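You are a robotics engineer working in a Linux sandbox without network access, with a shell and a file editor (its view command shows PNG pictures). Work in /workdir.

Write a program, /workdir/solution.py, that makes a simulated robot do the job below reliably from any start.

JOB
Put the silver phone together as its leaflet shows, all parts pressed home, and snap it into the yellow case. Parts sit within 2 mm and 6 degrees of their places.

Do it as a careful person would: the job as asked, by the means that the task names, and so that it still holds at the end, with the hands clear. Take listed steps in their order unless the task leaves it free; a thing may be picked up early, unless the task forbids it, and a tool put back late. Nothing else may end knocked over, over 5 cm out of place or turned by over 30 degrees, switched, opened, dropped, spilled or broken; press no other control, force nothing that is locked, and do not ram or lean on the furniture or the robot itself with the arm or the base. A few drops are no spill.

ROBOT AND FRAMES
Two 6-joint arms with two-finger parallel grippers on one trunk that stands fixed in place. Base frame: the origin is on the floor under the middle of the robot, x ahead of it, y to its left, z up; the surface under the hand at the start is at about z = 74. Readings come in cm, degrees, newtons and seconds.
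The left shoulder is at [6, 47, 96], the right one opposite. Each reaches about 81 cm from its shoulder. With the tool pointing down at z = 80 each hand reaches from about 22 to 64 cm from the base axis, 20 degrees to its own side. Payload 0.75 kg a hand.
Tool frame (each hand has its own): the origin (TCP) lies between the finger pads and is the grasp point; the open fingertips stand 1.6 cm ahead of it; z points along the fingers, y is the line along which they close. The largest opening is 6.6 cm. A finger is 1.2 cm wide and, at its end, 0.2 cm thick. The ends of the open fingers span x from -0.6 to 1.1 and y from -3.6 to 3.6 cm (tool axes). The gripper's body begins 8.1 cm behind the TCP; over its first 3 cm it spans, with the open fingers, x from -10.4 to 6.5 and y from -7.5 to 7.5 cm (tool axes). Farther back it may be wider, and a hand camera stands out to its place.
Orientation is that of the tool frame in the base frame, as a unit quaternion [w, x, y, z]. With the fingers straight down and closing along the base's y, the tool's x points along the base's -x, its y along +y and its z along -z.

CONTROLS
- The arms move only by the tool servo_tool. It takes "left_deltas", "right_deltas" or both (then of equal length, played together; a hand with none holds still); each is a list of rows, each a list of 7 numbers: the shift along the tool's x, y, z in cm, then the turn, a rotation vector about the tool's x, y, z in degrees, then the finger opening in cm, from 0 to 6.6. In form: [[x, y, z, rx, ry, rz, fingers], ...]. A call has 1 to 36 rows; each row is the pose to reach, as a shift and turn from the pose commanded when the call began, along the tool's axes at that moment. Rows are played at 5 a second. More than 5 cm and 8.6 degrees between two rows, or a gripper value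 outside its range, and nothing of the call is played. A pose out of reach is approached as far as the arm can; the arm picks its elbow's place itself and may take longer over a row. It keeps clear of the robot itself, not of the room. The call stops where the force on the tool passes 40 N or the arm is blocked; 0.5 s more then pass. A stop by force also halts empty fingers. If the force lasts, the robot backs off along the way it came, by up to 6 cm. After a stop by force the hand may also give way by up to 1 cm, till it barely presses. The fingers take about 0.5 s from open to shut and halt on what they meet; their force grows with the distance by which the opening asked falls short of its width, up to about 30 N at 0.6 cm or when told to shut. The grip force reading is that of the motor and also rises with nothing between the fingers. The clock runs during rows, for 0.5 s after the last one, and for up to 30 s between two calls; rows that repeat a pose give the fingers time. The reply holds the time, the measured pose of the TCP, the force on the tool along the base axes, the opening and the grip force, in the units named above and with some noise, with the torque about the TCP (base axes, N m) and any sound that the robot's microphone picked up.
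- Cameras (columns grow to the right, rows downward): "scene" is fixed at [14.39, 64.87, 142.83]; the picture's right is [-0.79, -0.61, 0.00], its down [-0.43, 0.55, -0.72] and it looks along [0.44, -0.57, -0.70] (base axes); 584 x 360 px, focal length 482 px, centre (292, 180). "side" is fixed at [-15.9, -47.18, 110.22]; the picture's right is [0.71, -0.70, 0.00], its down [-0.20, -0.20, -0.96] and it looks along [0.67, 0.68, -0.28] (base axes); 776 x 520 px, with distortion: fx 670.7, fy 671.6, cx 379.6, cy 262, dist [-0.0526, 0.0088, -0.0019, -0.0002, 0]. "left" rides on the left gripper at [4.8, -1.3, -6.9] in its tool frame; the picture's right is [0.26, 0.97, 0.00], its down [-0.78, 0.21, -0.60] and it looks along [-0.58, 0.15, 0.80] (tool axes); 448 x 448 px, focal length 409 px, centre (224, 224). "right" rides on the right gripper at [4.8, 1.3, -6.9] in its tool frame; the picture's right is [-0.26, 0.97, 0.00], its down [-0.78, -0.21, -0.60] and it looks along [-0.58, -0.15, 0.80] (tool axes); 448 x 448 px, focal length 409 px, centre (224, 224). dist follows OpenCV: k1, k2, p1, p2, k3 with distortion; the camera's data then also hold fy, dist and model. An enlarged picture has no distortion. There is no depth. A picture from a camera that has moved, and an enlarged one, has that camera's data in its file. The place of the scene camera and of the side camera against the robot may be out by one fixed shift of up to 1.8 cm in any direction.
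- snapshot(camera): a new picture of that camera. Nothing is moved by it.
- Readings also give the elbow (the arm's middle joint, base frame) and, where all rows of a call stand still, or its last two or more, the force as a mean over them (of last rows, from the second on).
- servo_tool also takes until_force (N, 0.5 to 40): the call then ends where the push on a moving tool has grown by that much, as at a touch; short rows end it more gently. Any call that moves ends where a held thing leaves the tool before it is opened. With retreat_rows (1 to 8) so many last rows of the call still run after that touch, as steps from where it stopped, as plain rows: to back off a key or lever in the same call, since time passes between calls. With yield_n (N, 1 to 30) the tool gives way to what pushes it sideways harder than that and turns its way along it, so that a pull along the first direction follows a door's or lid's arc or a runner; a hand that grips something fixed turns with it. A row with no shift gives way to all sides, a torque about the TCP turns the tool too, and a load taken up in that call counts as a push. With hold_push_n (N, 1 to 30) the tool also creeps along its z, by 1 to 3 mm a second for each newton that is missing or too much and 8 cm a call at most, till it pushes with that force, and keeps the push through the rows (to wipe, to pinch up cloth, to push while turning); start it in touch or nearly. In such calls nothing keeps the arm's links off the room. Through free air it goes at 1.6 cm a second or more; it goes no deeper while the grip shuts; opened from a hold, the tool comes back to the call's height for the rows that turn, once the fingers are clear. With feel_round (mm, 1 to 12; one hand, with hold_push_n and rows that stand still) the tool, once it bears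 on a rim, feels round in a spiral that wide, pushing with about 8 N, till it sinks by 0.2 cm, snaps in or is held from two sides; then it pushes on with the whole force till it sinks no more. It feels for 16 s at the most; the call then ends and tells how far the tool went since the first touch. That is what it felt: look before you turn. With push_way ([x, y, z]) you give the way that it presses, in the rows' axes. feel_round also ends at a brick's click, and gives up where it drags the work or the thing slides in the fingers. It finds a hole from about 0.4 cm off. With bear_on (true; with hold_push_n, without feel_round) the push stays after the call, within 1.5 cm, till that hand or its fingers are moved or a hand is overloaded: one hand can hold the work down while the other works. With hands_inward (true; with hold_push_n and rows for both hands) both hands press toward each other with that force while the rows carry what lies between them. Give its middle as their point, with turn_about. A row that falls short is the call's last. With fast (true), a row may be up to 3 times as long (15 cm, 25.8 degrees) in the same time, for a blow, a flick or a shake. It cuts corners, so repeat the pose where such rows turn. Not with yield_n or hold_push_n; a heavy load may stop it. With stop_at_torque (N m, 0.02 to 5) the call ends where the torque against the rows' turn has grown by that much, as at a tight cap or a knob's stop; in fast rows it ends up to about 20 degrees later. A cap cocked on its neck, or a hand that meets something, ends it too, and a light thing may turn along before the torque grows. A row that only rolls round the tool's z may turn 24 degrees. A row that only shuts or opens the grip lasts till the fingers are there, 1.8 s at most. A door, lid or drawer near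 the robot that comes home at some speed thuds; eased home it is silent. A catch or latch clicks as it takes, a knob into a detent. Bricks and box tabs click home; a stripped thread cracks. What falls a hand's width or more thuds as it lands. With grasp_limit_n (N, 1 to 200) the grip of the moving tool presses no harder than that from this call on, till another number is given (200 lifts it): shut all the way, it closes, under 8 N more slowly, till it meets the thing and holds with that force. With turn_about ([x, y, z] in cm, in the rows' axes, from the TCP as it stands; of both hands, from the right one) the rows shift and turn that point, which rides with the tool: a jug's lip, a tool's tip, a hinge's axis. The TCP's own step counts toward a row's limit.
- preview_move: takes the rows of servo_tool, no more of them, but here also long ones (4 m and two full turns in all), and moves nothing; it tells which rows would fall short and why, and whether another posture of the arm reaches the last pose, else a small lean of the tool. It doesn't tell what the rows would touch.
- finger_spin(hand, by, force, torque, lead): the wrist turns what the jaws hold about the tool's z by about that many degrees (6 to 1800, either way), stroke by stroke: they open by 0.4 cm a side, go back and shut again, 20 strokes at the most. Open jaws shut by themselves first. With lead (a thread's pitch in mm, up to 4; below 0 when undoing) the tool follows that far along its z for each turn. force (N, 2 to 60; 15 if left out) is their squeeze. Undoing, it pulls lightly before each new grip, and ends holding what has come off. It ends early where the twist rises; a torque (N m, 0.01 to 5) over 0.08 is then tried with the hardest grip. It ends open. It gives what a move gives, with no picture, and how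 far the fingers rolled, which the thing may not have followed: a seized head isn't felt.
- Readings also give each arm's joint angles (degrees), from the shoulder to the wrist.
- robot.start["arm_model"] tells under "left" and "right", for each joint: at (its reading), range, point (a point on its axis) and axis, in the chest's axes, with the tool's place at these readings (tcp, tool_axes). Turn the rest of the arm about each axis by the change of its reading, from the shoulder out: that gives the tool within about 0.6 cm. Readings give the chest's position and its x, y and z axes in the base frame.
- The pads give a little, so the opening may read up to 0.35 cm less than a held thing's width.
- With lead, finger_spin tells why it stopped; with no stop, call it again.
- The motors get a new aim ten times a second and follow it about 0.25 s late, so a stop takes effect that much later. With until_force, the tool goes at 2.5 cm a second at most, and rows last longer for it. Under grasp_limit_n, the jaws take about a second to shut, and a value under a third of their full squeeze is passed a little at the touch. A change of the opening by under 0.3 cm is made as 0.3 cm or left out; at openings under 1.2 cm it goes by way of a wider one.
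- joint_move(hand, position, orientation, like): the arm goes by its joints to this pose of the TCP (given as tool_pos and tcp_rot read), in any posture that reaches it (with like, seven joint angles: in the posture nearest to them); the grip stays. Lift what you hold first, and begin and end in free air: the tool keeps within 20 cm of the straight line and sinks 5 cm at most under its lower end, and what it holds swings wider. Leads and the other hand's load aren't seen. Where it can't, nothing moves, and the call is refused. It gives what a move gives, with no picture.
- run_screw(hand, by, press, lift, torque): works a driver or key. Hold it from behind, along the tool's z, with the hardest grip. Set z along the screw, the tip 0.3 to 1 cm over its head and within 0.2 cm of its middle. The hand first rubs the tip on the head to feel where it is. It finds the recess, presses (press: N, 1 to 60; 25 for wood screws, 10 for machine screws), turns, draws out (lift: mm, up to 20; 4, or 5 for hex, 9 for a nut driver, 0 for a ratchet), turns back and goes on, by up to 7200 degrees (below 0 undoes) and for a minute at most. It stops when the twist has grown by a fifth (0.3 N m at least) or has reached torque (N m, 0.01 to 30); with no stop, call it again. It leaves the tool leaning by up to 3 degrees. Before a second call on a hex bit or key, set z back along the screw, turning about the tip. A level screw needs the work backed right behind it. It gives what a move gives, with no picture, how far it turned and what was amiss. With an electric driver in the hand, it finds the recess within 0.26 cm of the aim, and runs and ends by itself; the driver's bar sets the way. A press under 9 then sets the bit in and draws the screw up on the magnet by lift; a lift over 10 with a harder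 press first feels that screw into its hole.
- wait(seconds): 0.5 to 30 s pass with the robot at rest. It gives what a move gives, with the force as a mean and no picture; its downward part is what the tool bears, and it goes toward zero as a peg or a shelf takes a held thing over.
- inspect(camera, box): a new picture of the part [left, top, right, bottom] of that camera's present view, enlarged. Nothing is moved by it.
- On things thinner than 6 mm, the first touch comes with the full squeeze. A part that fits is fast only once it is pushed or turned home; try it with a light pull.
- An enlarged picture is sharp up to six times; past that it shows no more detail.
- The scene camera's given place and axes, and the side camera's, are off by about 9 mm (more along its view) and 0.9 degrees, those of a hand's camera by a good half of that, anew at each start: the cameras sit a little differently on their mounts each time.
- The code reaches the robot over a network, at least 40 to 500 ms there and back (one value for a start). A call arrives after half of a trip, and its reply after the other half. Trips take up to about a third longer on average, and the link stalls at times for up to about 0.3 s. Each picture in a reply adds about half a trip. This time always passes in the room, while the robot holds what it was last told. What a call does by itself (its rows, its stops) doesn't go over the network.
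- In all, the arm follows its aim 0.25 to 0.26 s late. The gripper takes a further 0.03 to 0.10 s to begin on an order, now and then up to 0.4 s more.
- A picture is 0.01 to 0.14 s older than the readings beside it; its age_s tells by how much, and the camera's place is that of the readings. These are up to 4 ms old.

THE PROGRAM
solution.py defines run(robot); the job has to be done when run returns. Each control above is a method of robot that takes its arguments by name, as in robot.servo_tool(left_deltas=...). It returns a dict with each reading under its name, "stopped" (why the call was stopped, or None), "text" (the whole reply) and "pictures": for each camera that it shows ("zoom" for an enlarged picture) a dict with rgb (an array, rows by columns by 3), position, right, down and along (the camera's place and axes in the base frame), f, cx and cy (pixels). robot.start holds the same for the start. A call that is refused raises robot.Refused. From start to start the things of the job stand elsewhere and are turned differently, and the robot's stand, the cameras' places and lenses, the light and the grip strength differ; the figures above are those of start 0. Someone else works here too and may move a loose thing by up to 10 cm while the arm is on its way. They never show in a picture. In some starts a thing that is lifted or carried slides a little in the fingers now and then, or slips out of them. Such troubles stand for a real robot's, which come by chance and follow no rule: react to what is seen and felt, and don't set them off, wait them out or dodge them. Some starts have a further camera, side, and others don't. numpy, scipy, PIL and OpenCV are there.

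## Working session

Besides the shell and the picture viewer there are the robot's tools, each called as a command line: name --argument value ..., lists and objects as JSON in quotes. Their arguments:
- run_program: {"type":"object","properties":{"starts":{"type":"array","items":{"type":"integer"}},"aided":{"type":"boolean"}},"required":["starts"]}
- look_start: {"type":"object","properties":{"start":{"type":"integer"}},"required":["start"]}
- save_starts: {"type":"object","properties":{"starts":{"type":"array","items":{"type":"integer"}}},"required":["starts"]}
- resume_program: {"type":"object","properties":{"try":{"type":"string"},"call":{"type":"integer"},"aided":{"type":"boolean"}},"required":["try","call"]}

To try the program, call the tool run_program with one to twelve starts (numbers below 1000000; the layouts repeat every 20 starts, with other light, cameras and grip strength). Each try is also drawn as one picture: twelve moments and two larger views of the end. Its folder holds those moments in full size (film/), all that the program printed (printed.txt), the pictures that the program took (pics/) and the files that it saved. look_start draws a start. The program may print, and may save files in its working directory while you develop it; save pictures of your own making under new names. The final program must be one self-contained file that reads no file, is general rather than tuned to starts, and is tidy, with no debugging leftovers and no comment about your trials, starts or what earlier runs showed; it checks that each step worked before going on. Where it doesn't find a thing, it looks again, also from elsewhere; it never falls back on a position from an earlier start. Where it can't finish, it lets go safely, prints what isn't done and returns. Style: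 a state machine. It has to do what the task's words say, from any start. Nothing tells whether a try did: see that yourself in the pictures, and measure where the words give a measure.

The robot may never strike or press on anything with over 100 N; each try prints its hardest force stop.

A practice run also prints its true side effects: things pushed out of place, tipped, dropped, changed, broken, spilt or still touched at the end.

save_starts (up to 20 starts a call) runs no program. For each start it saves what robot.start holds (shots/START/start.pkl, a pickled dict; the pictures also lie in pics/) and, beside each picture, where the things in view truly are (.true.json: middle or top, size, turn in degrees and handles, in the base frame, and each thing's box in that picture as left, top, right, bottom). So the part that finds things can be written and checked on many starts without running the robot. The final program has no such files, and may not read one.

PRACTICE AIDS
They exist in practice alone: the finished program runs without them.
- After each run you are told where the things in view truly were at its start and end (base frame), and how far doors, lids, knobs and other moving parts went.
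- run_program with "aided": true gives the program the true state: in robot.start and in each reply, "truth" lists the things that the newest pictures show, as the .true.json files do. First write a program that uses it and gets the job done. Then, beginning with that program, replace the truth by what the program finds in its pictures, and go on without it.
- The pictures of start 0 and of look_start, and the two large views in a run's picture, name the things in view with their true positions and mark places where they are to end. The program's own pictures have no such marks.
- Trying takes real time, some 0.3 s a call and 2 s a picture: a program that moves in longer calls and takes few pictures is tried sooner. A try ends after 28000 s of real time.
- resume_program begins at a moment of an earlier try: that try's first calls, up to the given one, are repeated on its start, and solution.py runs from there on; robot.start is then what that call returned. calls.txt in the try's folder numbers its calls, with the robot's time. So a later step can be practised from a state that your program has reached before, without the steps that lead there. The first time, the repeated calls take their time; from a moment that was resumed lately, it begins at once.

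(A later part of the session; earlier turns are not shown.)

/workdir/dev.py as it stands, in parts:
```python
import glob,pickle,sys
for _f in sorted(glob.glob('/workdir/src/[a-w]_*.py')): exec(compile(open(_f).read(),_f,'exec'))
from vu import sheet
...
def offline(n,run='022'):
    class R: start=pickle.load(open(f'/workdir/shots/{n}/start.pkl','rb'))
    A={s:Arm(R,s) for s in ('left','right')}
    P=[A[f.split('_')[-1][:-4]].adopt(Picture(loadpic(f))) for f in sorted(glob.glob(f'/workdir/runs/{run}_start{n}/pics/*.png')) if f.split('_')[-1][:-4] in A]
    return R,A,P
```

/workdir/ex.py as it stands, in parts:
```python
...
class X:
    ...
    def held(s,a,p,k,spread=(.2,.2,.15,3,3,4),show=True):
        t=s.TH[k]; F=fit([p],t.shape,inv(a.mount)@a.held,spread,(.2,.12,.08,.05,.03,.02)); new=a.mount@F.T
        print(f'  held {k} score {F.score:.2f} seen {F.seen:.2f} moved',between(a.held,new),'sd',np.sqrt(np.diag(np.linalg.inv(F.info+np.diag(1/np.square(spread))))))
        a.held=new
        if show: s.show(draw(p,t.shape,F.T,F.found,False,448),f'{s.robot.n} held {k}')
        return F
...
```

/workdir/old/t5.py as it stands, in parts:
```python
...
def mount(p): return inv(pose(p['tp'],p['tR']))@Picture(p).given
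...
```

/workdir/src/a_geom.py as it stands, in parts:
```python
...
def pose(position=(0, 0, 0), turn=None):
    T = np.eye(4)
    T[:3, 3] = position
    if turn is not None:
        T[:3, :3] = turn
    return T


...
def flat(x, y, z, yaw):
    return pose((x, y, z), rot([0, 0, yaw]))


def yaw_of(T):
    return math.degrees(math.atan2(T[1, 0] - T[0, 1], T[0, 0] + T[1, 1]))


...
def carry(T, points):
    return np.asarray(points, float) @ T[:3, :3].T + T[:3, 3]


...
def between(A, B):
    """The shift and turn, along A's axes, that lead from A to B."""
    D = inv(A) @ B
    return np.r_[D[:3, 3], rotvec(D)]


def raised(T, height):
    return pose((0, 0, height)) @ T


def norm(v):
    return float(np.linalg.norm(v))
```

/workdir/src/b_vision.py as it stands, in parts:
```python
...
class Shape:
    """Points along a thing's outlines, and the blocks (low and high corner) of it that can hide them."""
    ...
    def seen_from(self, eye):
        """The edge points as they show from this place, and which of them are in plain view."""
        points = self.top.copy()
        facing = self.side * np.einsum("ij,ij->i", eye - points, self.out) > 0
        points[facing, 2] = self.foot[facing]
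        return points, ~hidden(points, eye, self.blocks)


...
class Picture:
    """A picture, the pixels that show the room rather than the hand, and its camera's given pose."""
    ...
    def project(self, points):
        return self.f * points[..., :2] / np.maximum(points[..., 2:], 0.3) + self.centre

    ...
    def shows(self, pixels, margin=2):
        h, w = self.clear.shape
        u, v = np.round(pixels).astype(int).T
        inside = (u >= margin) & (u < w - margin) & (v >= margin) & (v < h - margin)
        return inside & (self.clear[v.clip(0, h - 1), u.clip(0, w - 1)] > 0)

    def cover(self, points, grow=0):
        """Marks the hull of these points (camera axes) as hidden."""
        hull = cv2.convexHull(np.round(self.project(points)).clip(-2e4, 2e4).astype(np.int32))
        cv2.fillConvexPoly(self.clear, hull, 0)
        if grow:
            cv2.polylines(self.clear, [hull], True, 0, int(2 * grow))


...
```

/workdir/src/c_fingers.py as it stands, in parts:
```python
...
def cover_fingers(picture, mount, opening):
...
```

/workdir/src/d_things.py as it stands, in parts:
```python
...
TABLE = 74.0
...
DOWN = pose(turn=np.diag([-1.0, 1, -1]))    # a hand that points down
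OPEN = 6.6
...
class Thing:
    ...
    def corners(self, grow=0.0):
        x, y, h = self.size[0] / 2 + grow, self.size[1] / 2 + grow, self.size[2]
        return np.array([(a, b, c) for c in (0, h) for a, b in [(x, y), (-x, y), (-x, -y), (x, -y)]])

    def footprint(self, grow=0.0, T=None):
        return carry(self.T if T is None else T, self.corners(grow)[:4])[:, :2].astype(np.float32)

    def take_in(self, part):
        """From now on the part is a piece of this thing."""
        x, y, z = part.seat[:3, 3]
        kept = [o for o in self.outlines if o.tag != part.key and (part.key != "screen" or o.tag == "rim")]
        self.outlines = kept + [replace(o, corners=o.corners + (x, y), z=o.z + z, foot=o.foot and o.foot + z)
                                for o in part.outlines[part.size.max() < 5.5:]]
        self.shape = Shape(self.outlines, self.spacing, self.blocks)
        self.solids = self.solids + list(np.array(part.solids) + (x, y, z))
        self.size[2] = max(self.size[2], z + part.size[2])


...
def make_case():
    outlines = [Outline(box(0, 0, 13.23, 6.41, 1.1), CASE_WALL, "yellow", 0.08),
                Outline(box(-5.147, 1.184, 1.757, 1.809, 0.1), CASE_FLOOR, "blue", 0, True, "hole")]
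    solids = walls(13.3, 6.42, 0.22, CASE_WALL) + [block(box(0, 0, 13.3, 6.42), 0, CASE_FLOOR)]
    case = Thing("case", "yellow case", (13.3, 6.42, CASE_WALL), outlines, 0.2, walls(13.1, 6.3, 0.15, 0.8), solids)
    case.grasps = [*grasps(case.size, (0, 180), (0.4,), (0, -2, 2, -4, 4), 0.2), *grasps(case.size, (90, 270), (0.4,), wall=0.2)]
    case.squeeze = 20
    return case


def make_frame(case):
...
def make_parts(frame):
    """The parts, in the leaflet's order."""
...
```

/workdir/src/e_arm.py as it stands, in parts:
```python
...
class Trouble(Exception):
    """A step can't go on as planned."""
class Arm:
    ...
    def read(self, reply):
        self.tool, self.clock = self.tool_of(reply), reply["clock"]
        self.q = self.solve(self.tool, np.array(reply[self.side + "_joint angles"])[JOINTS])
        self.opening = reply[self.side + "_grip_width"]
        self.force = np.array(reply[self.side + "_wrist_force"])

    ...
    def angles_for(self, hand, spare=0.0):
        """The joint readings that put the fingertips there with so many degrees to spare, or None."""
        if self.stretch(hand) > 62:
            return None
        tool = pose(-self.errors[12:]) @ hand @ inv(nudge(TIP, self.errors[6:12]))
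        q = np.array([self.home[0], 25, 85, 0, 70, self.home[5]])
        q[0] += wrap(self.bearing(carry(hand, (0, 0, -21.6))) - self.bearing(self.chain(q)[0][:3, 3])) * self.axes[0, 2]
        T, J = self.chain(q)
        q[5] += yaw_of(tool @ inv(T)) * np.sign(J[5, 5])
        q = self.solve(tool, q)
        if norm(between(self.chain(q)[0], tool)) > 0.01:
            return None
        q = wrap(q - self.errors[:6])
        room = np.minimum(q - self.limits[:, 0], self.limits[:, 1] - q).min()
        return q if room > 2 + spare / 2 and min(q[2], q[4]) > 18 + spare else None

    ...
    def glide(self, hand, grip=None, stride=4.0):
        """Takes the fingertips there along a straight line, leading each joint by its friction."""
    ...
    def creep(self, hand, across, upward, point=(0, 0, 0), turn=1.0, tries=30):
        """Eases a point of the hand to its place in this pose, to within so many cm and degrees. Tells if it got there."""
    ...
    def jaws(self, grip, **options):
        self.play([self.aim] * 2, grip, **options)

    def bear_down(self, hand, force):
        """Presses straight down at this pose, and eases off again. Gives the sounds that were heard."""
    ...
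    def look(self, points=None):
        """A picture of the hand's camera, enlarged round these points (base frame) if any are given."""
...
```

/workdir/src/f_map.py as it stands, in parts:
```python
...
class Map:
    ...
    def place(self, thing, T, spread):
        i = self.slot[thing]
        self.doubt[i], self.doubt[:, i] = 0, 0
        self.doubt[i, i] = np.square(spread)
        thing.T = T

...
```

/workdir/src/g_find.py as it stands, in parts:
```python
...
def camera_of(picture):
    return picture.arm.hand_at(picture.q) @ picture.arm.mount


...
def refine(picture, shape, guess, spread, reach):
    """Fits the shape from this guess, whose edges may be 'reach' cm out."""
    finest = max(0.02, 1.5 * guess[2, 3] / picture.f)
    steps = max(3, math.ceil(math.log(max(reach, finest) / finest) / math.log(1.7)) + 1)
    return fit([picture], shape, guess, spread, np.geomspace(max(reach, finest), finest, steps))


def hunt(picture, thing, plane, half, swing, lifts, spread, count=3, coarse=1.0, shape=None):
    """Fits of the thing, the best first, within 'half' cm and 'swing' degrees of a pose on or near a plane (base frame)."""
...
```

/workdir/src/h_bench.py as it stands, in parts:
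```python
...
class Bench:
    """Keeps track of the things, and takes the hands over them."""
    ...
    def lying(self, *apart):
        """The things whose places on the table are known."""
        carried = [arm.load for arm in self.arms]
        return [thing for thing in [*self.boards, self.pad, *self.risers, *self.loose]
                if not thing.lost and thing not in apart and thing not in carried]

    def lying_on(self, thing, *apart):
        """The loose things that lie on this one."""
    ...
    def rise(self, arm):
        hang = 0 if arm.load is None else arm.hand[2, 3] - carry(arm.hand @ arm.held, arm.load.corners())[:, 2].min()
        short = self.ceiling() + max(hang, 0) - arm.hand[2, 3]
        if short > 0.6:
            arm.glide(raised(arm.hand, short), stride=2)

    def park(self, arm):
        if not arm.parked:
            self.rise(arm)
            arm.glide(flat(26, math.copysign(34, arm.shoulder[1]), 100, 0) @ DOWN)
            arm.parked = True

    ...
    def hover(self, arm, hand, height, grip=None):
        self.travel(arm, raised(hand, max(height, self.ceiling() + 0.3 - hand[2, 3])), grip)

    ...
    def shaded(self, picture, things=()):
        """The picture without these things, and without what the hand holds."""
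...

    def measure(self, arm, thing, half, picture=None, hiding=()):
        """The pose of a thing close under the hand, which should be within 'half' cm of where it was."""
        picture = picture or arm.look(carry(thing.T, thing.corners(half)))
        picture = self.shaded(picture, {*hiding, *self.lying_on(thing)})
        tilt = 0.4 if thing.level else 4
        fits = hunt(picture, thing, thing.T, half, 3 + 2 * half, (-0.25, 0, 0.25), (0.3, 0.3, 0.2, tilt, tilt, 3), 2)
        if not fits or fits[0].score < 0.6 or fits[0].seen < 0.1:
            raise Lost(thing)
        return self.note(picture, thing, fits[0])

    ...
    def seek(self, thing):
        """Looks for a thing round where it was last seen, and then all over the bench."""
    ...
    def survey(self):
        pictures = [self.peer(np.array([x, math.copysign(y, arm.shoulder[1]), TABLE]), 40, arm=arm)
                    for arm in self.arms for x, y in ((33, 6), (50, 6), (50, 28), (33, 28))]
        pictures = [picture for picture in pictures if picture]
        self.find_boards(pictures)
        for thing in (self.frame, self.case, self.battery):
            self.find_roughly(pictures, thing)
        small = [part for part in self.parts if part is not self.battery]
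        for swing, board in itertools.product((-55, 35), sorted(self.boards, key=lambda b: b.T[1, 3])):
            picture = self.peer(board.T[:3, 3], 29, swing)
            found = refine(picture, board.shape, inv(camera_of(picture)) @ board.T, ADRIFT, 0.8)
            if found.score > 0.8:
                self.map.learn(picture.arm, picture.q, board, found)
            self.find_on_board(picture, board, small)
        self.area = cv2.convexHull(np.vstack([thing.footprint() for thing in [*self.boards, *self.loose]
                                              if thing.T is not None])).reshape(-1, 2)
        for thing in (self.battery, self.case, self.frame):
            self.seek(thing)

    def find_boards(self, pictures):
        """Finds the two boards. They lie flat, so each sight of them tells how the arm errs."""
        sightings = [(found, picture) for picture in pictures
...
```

```bash
cd /workdir && cat > src/i_plan.py <<'E'


# ---------------------------------------------------------------- which hand takes a thing, how, and where to

REACH = 58.0        # the wrist's greatest planned distance from the shoulder
SPARE = 12          # degrees that a plan leaves to the joints
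BODY = np.array([(x, y, -9.7) for x in (-10.8, 6.6) for y in (-7.5, 7.5)])      # corners of the gripper's body
FINGER = np.array([(x, y, -h) for h in (0, 0.12, 0.25, 0.4, 0.6, 0.85, 1.2, 1.7, 2.4)
                   for x in np.linspace(-TIP_HALF + FAR_EDGE[0] * h, TIP_HALF + OUTER_EDGE[0] * h, 9 if h == 0 else 5)
                   for y in (0, TIP_THICK + OUTER_EDGE[1] * h)])
LET_GO = 0.35       # by how much the jaws open to let a thing go


@dataclass
class Plan:
    thing: Thing
    arm: Arm
    grasp: Grasp
    cost: float
    site: np.ndarray = None     # where the thing is to be put down, unless that is its seat

    @property
    def goal(self):
        return self.thing.base.T @ self.thing.seat if self.site is None else self.site


class Planner:
    def __init__(self, bench):
        self.bench = bench
        self.shunned = []       # poses in which a hand has failed to take a thing

    def room(self, hand, opening, thing):
        """How far the fingers are from the table and from everything on it but this thing."""
        finger = FINGER + (0, opening / 2, 0)
        points = carry(hand, np.r_[finger, finger * (1, -1, 1)])
        room = points[:, 2].min() - TABLE
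        for other in self.bench.lying(thing):
            if norm(other.T[:2, 3] - hand[:2, 3]) < norm(other.size) / 2 + opening / 2 + 3:
                inside, solids = carry(inv(other.T), points)[:, None], np.array(other.solids)
                room = min(room, np.maximum(solids[:, 0] - inside, inside - solids[:, 1]).max(2).min())
        return room

    def release_height(self, thing, hand, width, least):
        """The least height over this pose at which the fingers can open without touching anything."""
        return next((lift for lift in least + np.arange(0, 1.5, 0.03)
                     if self.room(raised(hand, lift), width + LET_GO - 0.05, thing) > 0.03), least + 1.5)

    def strain(self, arm, hand):
        """What speaks against this pose: a stretched arm, or a gripper that hangs low or sticks out of the job's area."""
        body, area = carry(hand, BODY), self.bench.area
        if arm.stretch(hand) > REACH or body[:, 2].min() < TABLE + 4:
            return math.inf
        beyond = max(0, *(body[:, :2].max(0) - area.max(0)), area[:, 1].min() - body[:, 1].min())
        return 0.1 * beyond + 0.1 * max(0, arm.stretch(hand) - 54)

    @staticmethod
    def reaches(arm, hand):
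        return all(arm.angles_for(raised(hand, z), SPARE) is not None for z in (0, 4))

    def transfer(self, thing, lean, site=None):
        """The best way to take the thing to this site, or to its seat, with the hand leaning by no more than that."""
        best = Plan(thing, None, None, math.inf, site)
        goal, least = best.goal, thing.drop if site is None else 0.0
        options = [(grasp.cost + self.strain(arm, thing.T @ grasp.hand) + self.strain(arm, goal @ grasp.hand), arm, grasp)
                   for arm in self.bench.arms for grasp in thing.grasps if abs(grasp.lean) <= lean]
        for cost, arm, grasp in sorted(options, key=lambda option: option[0]):
            if cost >= best.cost:
                break
            take, put = thing.T @ grasp.hand, goal @ grasp.hand
            tight = min(self.room(take, opening, thing) for opening in (grasp.width, grasp.opening))
            if tight < -0.1:
                continue
            cost += 12 * max(0, 0.02 - tight) + 3 * max(0, 0.05 - self.room(raised(take, 0.15), grasp.opening + 0.5, thing))
            cost += 2 * sum(norm(between(take, old) * (1, 1, 3, 0.1, 0.1, 0.1)) < 0.7 for old in self.shunned)
            if cost < best.cost and self.reaches(arm, take) and self.reaches(arm, put):
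                cost += 5 * (self.release_height(thing, put, grasp.width, least) - least)
                best = min(best, Plan(thing, arm, grasp, cost, site), key=lambda plan: plan.cost)
        return best if best.arm else None

    def sites(self, thing):
        """Free places where the thing could be put down."""
        bench, yaws = self.bench, yaw_of(thing.T) + np.arange(0, 360, 20)
        others = [other.footprint(1.3) for other in bench.lying(thing, *bench.risers)]
        for spot in itertools.product(*[np.arange(a, b, 1.2) for a, b in zip(bench.area.min(0), bench.area.max(0))]):
            if cv2.pointPolygonTest(bench.area, tuple(map(float, spot)), True) > 1.5 and all(
                    cv2.pointPolygonTest(other, tuple(map(float, spot)), True) < -thing.size[:2].min() / 2 for other in others):
                for yaw in yaws:
                    site = flat(*spot, TABLE, yaw)
                    if not any(cv2.intersectConvexConvex(thing.footprint(0, site), other)[0] for other in others):
                        yield site

    def shift(self, thing, drawback):
        """A plan that takes the thing to the free place with the least drawback."""
        ranked = [(drawback(site) + 0.02 * norm(site[:2, 3] - thing.T[:2, 3]) + 0.004 * abs(yaw_of(site @ inv(thing.T))), site)
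                  for site in self.sites(thing)]
        takers = [arm for arm in self.bench.arms if any(self.strain(arm, thing.T @ g.hand) < math.inf for g in thing.grasps)]
        ranked = sorted([(cost, site) for cost, site in ranked if cost < math.inf and any(
            arm.stretch(site @ DOWN) < REACH + 4 for arm in takers)], key=lambda entry: entry[0])
        plans = []
        for cost, site in ranked[:12] + ranked[12:200:8] + ranked[200::40]:
            plan = self.transfer(thing, 35, site)
            if plan:
                plans.append((cost + plan.cost, plan))
                if len(plans) == 6:
                    break
        return min(plans, key=lambda entry: entry[0])[1] if plans else None

    def span(self, *places):
        """The drawback of one upright hand having to work at all these places."""
        stretch = min(max(arm.stretch(flat(*T[:3, 3], 0) @ DOWN) for T in places) for arm in self.bench.arms)
        return math.inf if stretch > REACH - 0.7 else 0.2 * max(0, stretch - 52)

    def set_aside(self, thing):
        frame = self.bench.frame.T
        return self.shift(thing, lambda site: min(4, self.span(site, frame)) - 0.1 * min(15, norm(site[:2, 3] - frame[:2, 3])))

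    def bring_together(self, thing, later):
        """A plan that brings the thing and its seat within one hand's reach, and if it can those of later steps too."""
        seat = thing.base.T @ thing.seat
        plan = None
        if self.span(thing.T) < math.inf:
            plan = self.shift(thing.base, lambda site: self.span(thing.T, site @ thing.seat) + sum(
                min(2, self.span(site @ part.seat, *([] if part.lost or self.span(part.T) == math.inf else [part.T])))
                for part in later if part.base is thing.base) / 2)
        return plan or self.shift(thing, lambda site: min(5, self.span(site, seat)) + self.span(site))

    def poke(self, T, arm):
        """The hand, and its pose, that best presses at this place."""
        options = []
        for other, turn, lean in itertools.product(self.bench.arms, (0, 90, 180, 270), (0, 12, -12, 24, -24, 35, -35)):
            tilt = pose((0, 0, TIP_HALF * abs(math.sin(math.radians(lean)))), rot([0, lean, 0]))
            hand = flat(*T[:3, 3], yaw_of(T) + turn) @ tilt @ DOWN
            effort = 0.004 * norm(between(other.hand, hand)[3:]) + 0.5 * (other is not arm)
            options.append((self.strain(other, hand) + 0.1 * abs(lean) + effort, other, hand))
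        for cost, other, hand in sorted(options, key=lambda option: option[0]):
            if cost < math.inf and self.reaches(other, hand):
                return other, hand
        raise Trouble("no hand can press there")
E
cat > src/j_job.py <<'E'


# ---------------------------------------------------------------- the job, as a state machine

SETBACKS = 10       # that are borne in one step
PUSHES = (14, 22, 29, 33)   # newtons with which a part is pressed, one after the other until it snaps in


class Job:
    """Each state is a method that does its share of the work and gives the next state."""

    def __init__(self, robot):
        self.robot, self.bench = robot, Bench(robot)
        self.planner = Planner(self.bench)
        self.steps = [*self.bench.parts, self.bench.frame]      # the things that have yet to go into their seats
        self.plan, self.origin = None, None
        self.arm = self.bench.arms[0]
        self.setbacks, self.pressed, self.snapped = 0, False, False

    def run(self, state=None):
        state = state or self.survey
        while state:
            try:
                state = state()
            except (Trouble, self.robot.Refused) as trouble:
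                print("Setback:", trouble)
                self.setbacks += 1
                state = self.back_off if self.setbacks < SETBACKS else self.give_up if state != self.give_up else None

    def survey(self):
        self.bench.survey()
        return self.choose

    def choose(self):
        """Decides what is moved next: the thing whose turn it is, or one that is in its way or out of reach."""
        if not self.steps:
            return self.finish
        bench, planner, thing = self.bench, self.planner, self.steps[0]
        for item in (thing.base, thing):
            if item.lost:
                bench.seek(item)
        off = between(thing.base.T @ thing.seat, thing.T)
        in_the_way = bench.lying_on(thing.base, thing) + bench.lying_on(thing)
        lean = 24 if thing is bench.frame else 12
        if in_the_way:
            self.plan = planner.set_aside(in_the_way[0])
        else:
            self.plan = (planner.transfer(thing, lean) or planner.bring_together(thing, self.steps[1:])
                         or planner.transfer(thing, 35))
        if self.plan is None:
            thing.lost = thing.base.lost = True
            raise Trouble("there is no way to move the " + thing.name)
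        self.arm = self.plan.arm
        return self.grasp

    def grasp(self):
        bench, arm, thing, grasp = self.bench, self.arm, self.plan.thing, self.plan.grasp
        planned, play = thing.T, (grasp.opening - grasp.width) / 2
        bench.hover(arm, planned @ grasp.hand, 3, max(grasp.opening, 4.5))
        T = bench.measure(arm, thing, 2)
        if norm(between(planned, T) * (1, 1, 2, 0.15, 0.15, 0.1)) > 1.2:
            self.setbacks += 0.5
            return self.choose
        over = lambda height: T @ pose((0, 0, height)) @ grasp.hand
        arm.glide(over(thing.size[2] + 0.7), grasp.opening, 1.2)
        T = bench.measure(arm, thing, 0.6)
        arm.creep(over(thing.size[2] + 0.7), play / 2, 0.6, turn=2)
        arm.glide(over(0.12), stride=0.5)
        for _ in range(3):
            arm.creep(over(0), 0.12, 0.04, turn=2)
            T = bench.measure(arm, thing, 0.4)
            miss = carry(inv(T), arm.hand[:3, 3]) - grasp.hand[:3, 3]
            if norm(miss[:2]) < 0.2 and -0.1 < miss[2] < 0.065:
                break
        else:
            self.planner.shunned.append(over(0))
            raise Trouble("the fingers can't get beside the " + thing.name)
        self.origin = T
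        arm.load, arm.held = thing, pose((0, between(over(0), arm.hand)[1], 0)) @ inv(arm.hand) @ T
        arm.jaws(grasp.width + 0.4)
        arm.jaws(0, grasp_limit_n=thing.squeeze)
        if not self.holding():
            self.planner.shunned.append(over(0))
            raise Trouble("the fingers missed the " + thing.name)
        arm.glide(over(1.5), stride=0.8)
        bench.rise(arm)
        self.look_at_load(0.25)
        return self.lower

    def holding(self):
        return self.arm.load is not None and -0.45 < self.arm.opening - self.plan.grasp.width < 0.45 and self.arm.opening > 0.05

    def look_at_load(self, half, picture=None):
        """Measures how the thing sits between the fingers, for it may have slid."""
        arm, thing = self.arm, self.arm.load
        if not self.holding():
            raise Trouble("the " + thing.name + " has slipped out")
        picture = picture or arm.look(carry(arm.hand @ arm.held, thing.corners(0.5)))
        spread = (half, half, half / 2, 3, 3, 3)
        found = refine(picture, thing.shape, inv(arm.mount) @ arm.held, spread, half)
        if found.score < 0.8:
            plane = camera_of(picture) @ inv(arm.mount) @ arm.held
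            found = max([found, *hunt(picture, thing, plane, 1.2, 4, (-0.3, 0, 0.2), (0.3, 0.3, 0.3, 9, 9, 3))], key=lambda f: f.merit)
        if found.score < 0.55:
            raise Trouble("the " + thing.name + " can't be made out between the fingers")
        arm.held = arm.mount @ found.T

    def lower(self):
        """Brings the thing just over its seat or site, and lets it go there."""
        bench, arm, plan, thing = self.bench, self.arm, self.plan, self.plan.thing
        seating, wide = plan.site is None, thing.size.max() > 10
        if seating and thing.base.lost:
            bench.seek(thing.base)
        goal = plan.goal
        over = lambda height: raised(goal, height) @ inv(arm.held)
        if seating and wide:
            bench.hover(arm, over(0) @ pose((0, math.copysign(ASIDE, -arm.mount[1, 3]), 0)), 3)
            goal = bench.measure(arm, thing.base, 2, arm.look()) @ thing.seat
            goal = bench.measure(arm, thing.base, 0.4) @ thing.seat
        bench.hover(arm, over(0), 3)
        if seating and not wide:
            goal = bench.measure(arm, thing.base, 2, arm.look()) @ thing.seat
        self.look_at_load(0.15)
        height = self.planner.release_height(thing, over(0), plan.grasp.width, thing.drop if seating else 0.0) + 0.06
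        arm.glide(over(height + 1.1), stride=1.2)
        arm.glide(over(height + 0.15), stride=0.5)
        across, turn = (0.04, np.clip(2 / thing.size.max(), 0.2, 1.0)) if seating else (0.5, 5)
        for _ in range(5):
            arm.creep(over(height), across, 0.07, arm.held[:3, 3], turn)
            if not seating:
                break
            picture = arm.look(carry(goal, thing.corners(1.5)))
            self.look_at_load(0.1, picture)
            if not wide:
                goal = bench.measure(arm, thing.base, 0.4, picture) @ thing.seat
            off = between(goal, arm.hand @ arm.held)
            if norm(off[:2]) < 1.6 * across and abs(off[5]) < 1.6 * turn and abs(off[2] - height) < 0.13:
                break
        else:
            raise Trouble("the " + thing.name + " won't come to rest over its seat")
        self.let_go(goal)
        self.pressed = self.snapped = False
        if seating:
            return self.check
        bench.rise(arm)
        arm.jaws(OPEN)
        bench.measure(arm, thing, 1.5)
        return self.choose

    def let_go(self, T):
        arm, thing = self.arm, self.arm.load
        arm.jaws(max(arm.opening + LET_GO, 1.2))
        arm.load = None
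        self.bench.map.place(thing, T, ADRIFT)
        thing.level = False
        arm.glide(raised(arm.hand, 1.5), stride=0.8)

    def check(self):
        """Looks how the thing lies in its seat."""
        bench, thing = self.bench, self.steps[0]
        self.arm, hand = self.planner.poke(thing.T @ pose((0, 0, thing.size[2])), self.arm)
        bench.hover(self.arm, hand, 2.5, OPEN)
        picture = self.arm.look(carry(thing.T, thing.corners(2)))
        T = bench.measure(self.arm, thing, 1, picture)
        base = bench.measure(self.arm, thing.base, 1, picture, thing)
        off = between(base @ thing.seat, T)
        centred = norm(off[:2]) < 0.17 and abs(off[5]) < 4 and norm(off[3:5]) < 6
        if centred and self.pressed and off[2] < (0.13 if self.snapped else 0.05):
            return self.next_step
        if centred and not self.pressed:
            return self.press
        raise Trouble("the " + thing.name + " isn't in its seat")

    def press(self):
        thing = self.steps[0]
        arm, hand = self.planner.poke(thing.T @ pose((0, 0, thing.size[2])), self.arm)
        self.bench.hover(arm, hand, 2.5, 0)
        arm.glide(raised(hand, 1.2), stride=1.2)
        arm.glide(raised(hand, 0.3), stride=0.5)
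        arm.creep(raised(hand, 0.2), 0.1, 0.25, turn=5)
        self.arm, self.pressed = arm, True
        self.snapped = any(arm.bear_down(hand, force) for force in PUSHES)
        arm.glide(raised(hand, 2), stride=1)
        return self.check

    def next_step(self):
        thing = self.steps.pop(0)
        thing.base.take_in(thing)
        self.bench.loose.remove(thing)
        self.setbacks, self.planner.shunned = 0, []
        print("Pressed home:", thing.name)
        return self.choose

    def back_off(self):
        """After a setback: gets the hand clear, and goes on with what it still holds or starts the move anew."""
        arm, thing = self.arm, self.arm.load
        if self.bench.area is None:
            return self.survey
        if thing is not None and self.holding():
            self.bench.rise(arm)
            if self.setbacks % 3 == 0:
                self.plan = replace(self.plan, site=self.origin)
            return self.lower
        if thing is not None:
            thing.T, thing.lost, arm.load = arm.hand @ arm.held, True, None
            arm.jaws(arm.opening + 0.6)
        self.bench.rise(arm)
        return self.choose

    def give_up(self):
        print("Not done:", ", ".join(thing.name for thing in self.steps))
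        if self.arm.load is not None:
            self.bench.hover(self.arm, self.origin @ inv(self.arm.held), 3)
            self.arm.glide(raised(self.origin, 0.2) @ inv(self.arm.held), stride=1)
            self.let_go(self.origin)
        return self.finish

    def finish(self):
        for arm in self.bench.arms:
            self.bench.park(arm)
        if not self.steps:
            print("The phone is put together and sits in its case.")


def run(robot):
    Job(robot).run()
E
python - <<'E'
import re
def sub(fn,a,b):
    s=open('/workdir/src/'+fn).read(); assert a in s,(fn,a); open('/workdir/src/'+fn,'w').write(s.replace(a,b))
sub('e_arm.py','min(q[2], q[4]) > 18 + spare else None','q[2] > 18 + spare and q[4] > 8 + spare / 2 else None')
sub('d_things.py','''        x, y, z = part.seat[:3, 3]
        kept = [o for o in self.outlines if o.tag != part.key and (part.key != "screen" or o.tag == "rim")]
        self.outlines = kept + [replace(o, corners=o.corners + (x, y), z=o.z + z, foot=o.foot and o.foot + z)
                                for o in part.outlines[part.size.max() < 5.5:]]
''','''        x, y, z = part.seat[:3, 3]
        added = part.outlines if part.size.max() > 5.5 else part.outlines[1:]
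        self.outlines = self.outlines_beside(part) + [
            replace(o, corners=o.corners + (x, y), z=o.z + z, foot=o.foot and o.foot + z) for o in added]
''')
sub('d_things.py','''    def take_in(self, part):''','''    def outlines_beside(self, part):
        """Those that still show with this part in its seat."""
        return [o for o in self.outlines if o.tag != part.key and (part.key != "screen" or o.tag == "rim")]

    def take_in(self, part):''')
sub('d_things.py','0, True, "hole")','0, True, "frame")')
sub('h_bench.py','''    def measure(self, arm, thing, half, picture=None, hiding=()):
        """The pose of a thing close under the hand, which should be within 'half' cm of where it was."""
        picture = picture or arm.look(carry(thing.T, thing.corners(half)))
        picture = self.shaded(picture, {*hiding, *self.lying_on(thing)})
        tilt = 0.4 if thing.level else 4
        fits = hunt(picture, thing, thing.T, half, 3 + 2 * half, (-0.25, 0, 0.25), (0.3, 0.3, 0.2, tilt, tilt, 3), 2)
''','''    def measure(self, arm, thing, half, picture=None, under=None):
        """The pose of a thing close under the hand, which should be within 'half' cm of where it was.

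        A part that has just been laid in its seat there is named as 'under'."""
        picture = self.shaded(picture or arm.look(carry(thing.T, thing.corners(half))), self.lying_on(thing, under))
        shape = under and Shape(thing.outlines_beside(under), thing.spacing, thing.blocks)
        tilt = 0.4 if thing.level else 4
        fits = hunt(picture, thing, thing.T, half, 3 + 2 * half, (-0.25, 0, 0.25), (0.3, 0.3, 0.2, tilt, tilt, 3), 2, shape=shape)
''')
sub('h_bench.py','''        self.area = cv2.convexHull(np.vstack([thing.footprint() for thing in [*self.boards, *self.loose]
                                              if thing.T is not None])).reshape(-1, 2)
        for thing in (self.battery, self.case, self.frame):
            self.seek(thing)
''','''        for thing in (self.battery, self.case, self.frame):
            self.area = cv2.convexHull(np.vstack([other.footprint() for other in self.lying()])).reshape(-1, 2)
            self.seek(thing)
        self.area = cv2.convexHull(np.vstack([other.footprint() for other in self.lying()])).reshape(-1, 2)
''')
sub('j_job.py','SETBACKS = 10 ','ASIDE = 5.0         # cm by which a thing that would hide its seat is held aside for a look at it\nSETBACKS = 10 ')
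E
cat > t4.py <<'E'
from dev import *
R,A,P=offline(0); case=make_case(); fr=make_frame(case); parts=make_parts(fr)
for p in parts[:-1]: fr.take_in(p)
sc=parts[-1]
for side in ('left','right'):
  a=A[side]; print(side,a.mount[:3,3]); a.opening=5.7
  for h in (2.5,4):
    for dx in (0,3,-3):
      out=''
      for dy in (-7,-5.5,-4,4,5.5,7):
        G=flat(0,0,.03,0)@DOWN; H=pose((0,0,h+.48))@G@pose((dx,dy,0)); p=Picture(R.start['pictures'][side]); cover_fingers(p,a.mount,5.7)
        p.cover(carry(inv(a.mount)@inv(G),sc.corners()),2); T=inv(H@a.mount); pts,vis=fr.shape.seen_from(inv(T)[:3,3])
        ok=vis&p.shows(p.project(carry(T,pts))); o=fr.shape.out[ok]; out+=f'  {dy}: {ok.mean():.2f}({int((abs(o[:,0])>.7).sum())},{int((abs(o[:,1])>.7).sum())})'
      print(h,dx,out)
E
python t4.py
```

```text
left [ 3.26 -0.63 -7.52]
2.5 0   -7: 0.12(63,59)  -5.5: 0.11(89,19)  -4: 0.11(84,32)  4: 0.07(57,10)  5.5: 0.07(54,13)  7: 0.08(15,68)
2.5 3   -7: 0.27(165,105)  -5.5: 0.26(197,70)  -4: 0.22(119,99)  4: 0.13(106,23)  5.5: 0.11(87,28)  7: 0.18(43,140)
2.5 -3   -7: 0.07(27,39)  -5.5: 0.02(23,0)  -4: 0.03(23,6)  4: 0.02(16,3)  5.5: 0.02(16,0)  7: 0.03(2,24)
4 0   -7: 0.07(54,17)  -5.5: 0.08(63,14)  -4: 0.12(66,51)  4: 0.04(33,8)  5.5: 0.04(27,11)  7: 0.05(20,31)
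4 3   -7: 0.24(182,62)  -5.5: 0.23(161,67)  -4: 0.21(105,109)  4: 0.14(96,43)  5.5: 0.12(91,31)  7: 0.15(79,76)
4 -3   -7: 0.05(48,6)  -5.5: 0.03(33,0)  -4: 0.05(11,35)  4: 0.03(28,3)  5.5: 0.01(12,0)  7: 0.03(11,17)
right [ 4.52  1.05 -8.77]
2.5 0   -7: 0.08(11,70)  -5.5: 0.05(40,10)  -4: 0.06(56,6)  4: 0.15(81,71)  5.5: 0.12(84,42)  7: 0.17(72,104)
2.5 3   -7: 0.17(38,132)  -5.5: 0.16(122,44)  -4: 0.17(127,46)  4: 0.28(168,117)  5.5: 0.28(198,81)  7: 0.37(199,177)
2.5 -3   -7: 0.10(34,62)  -5.5: 0.04(40,3)  -4: 0.03(32,0)  4: 0.08(28,49)  5.5: 0.07(63,8)  7: 0.11(44,72)
4 0   -7: 0.08(5,78)  -5.5: 0.03(20,7)  -4: 0.05(26,29)  4: 0.13(46,87)  5.5: 0.13(77,58)  7: 0.09(72,22)
4 3   -7: 0.20(53,146)  -5.5: 0.16(114,52)  -4: 0.17(113,58)  4: 0.25(128,126)  5.5: 0.29(196,93)  7: 0.30(229,79)
4 -3   -7: 0.14(69,72)  -5.5: 0.09(79,11)  -4: 0.08(58,21)  4: 0.12(40,78)  5.5: 0.12(79,42)  7: 0.11(99,14)
```

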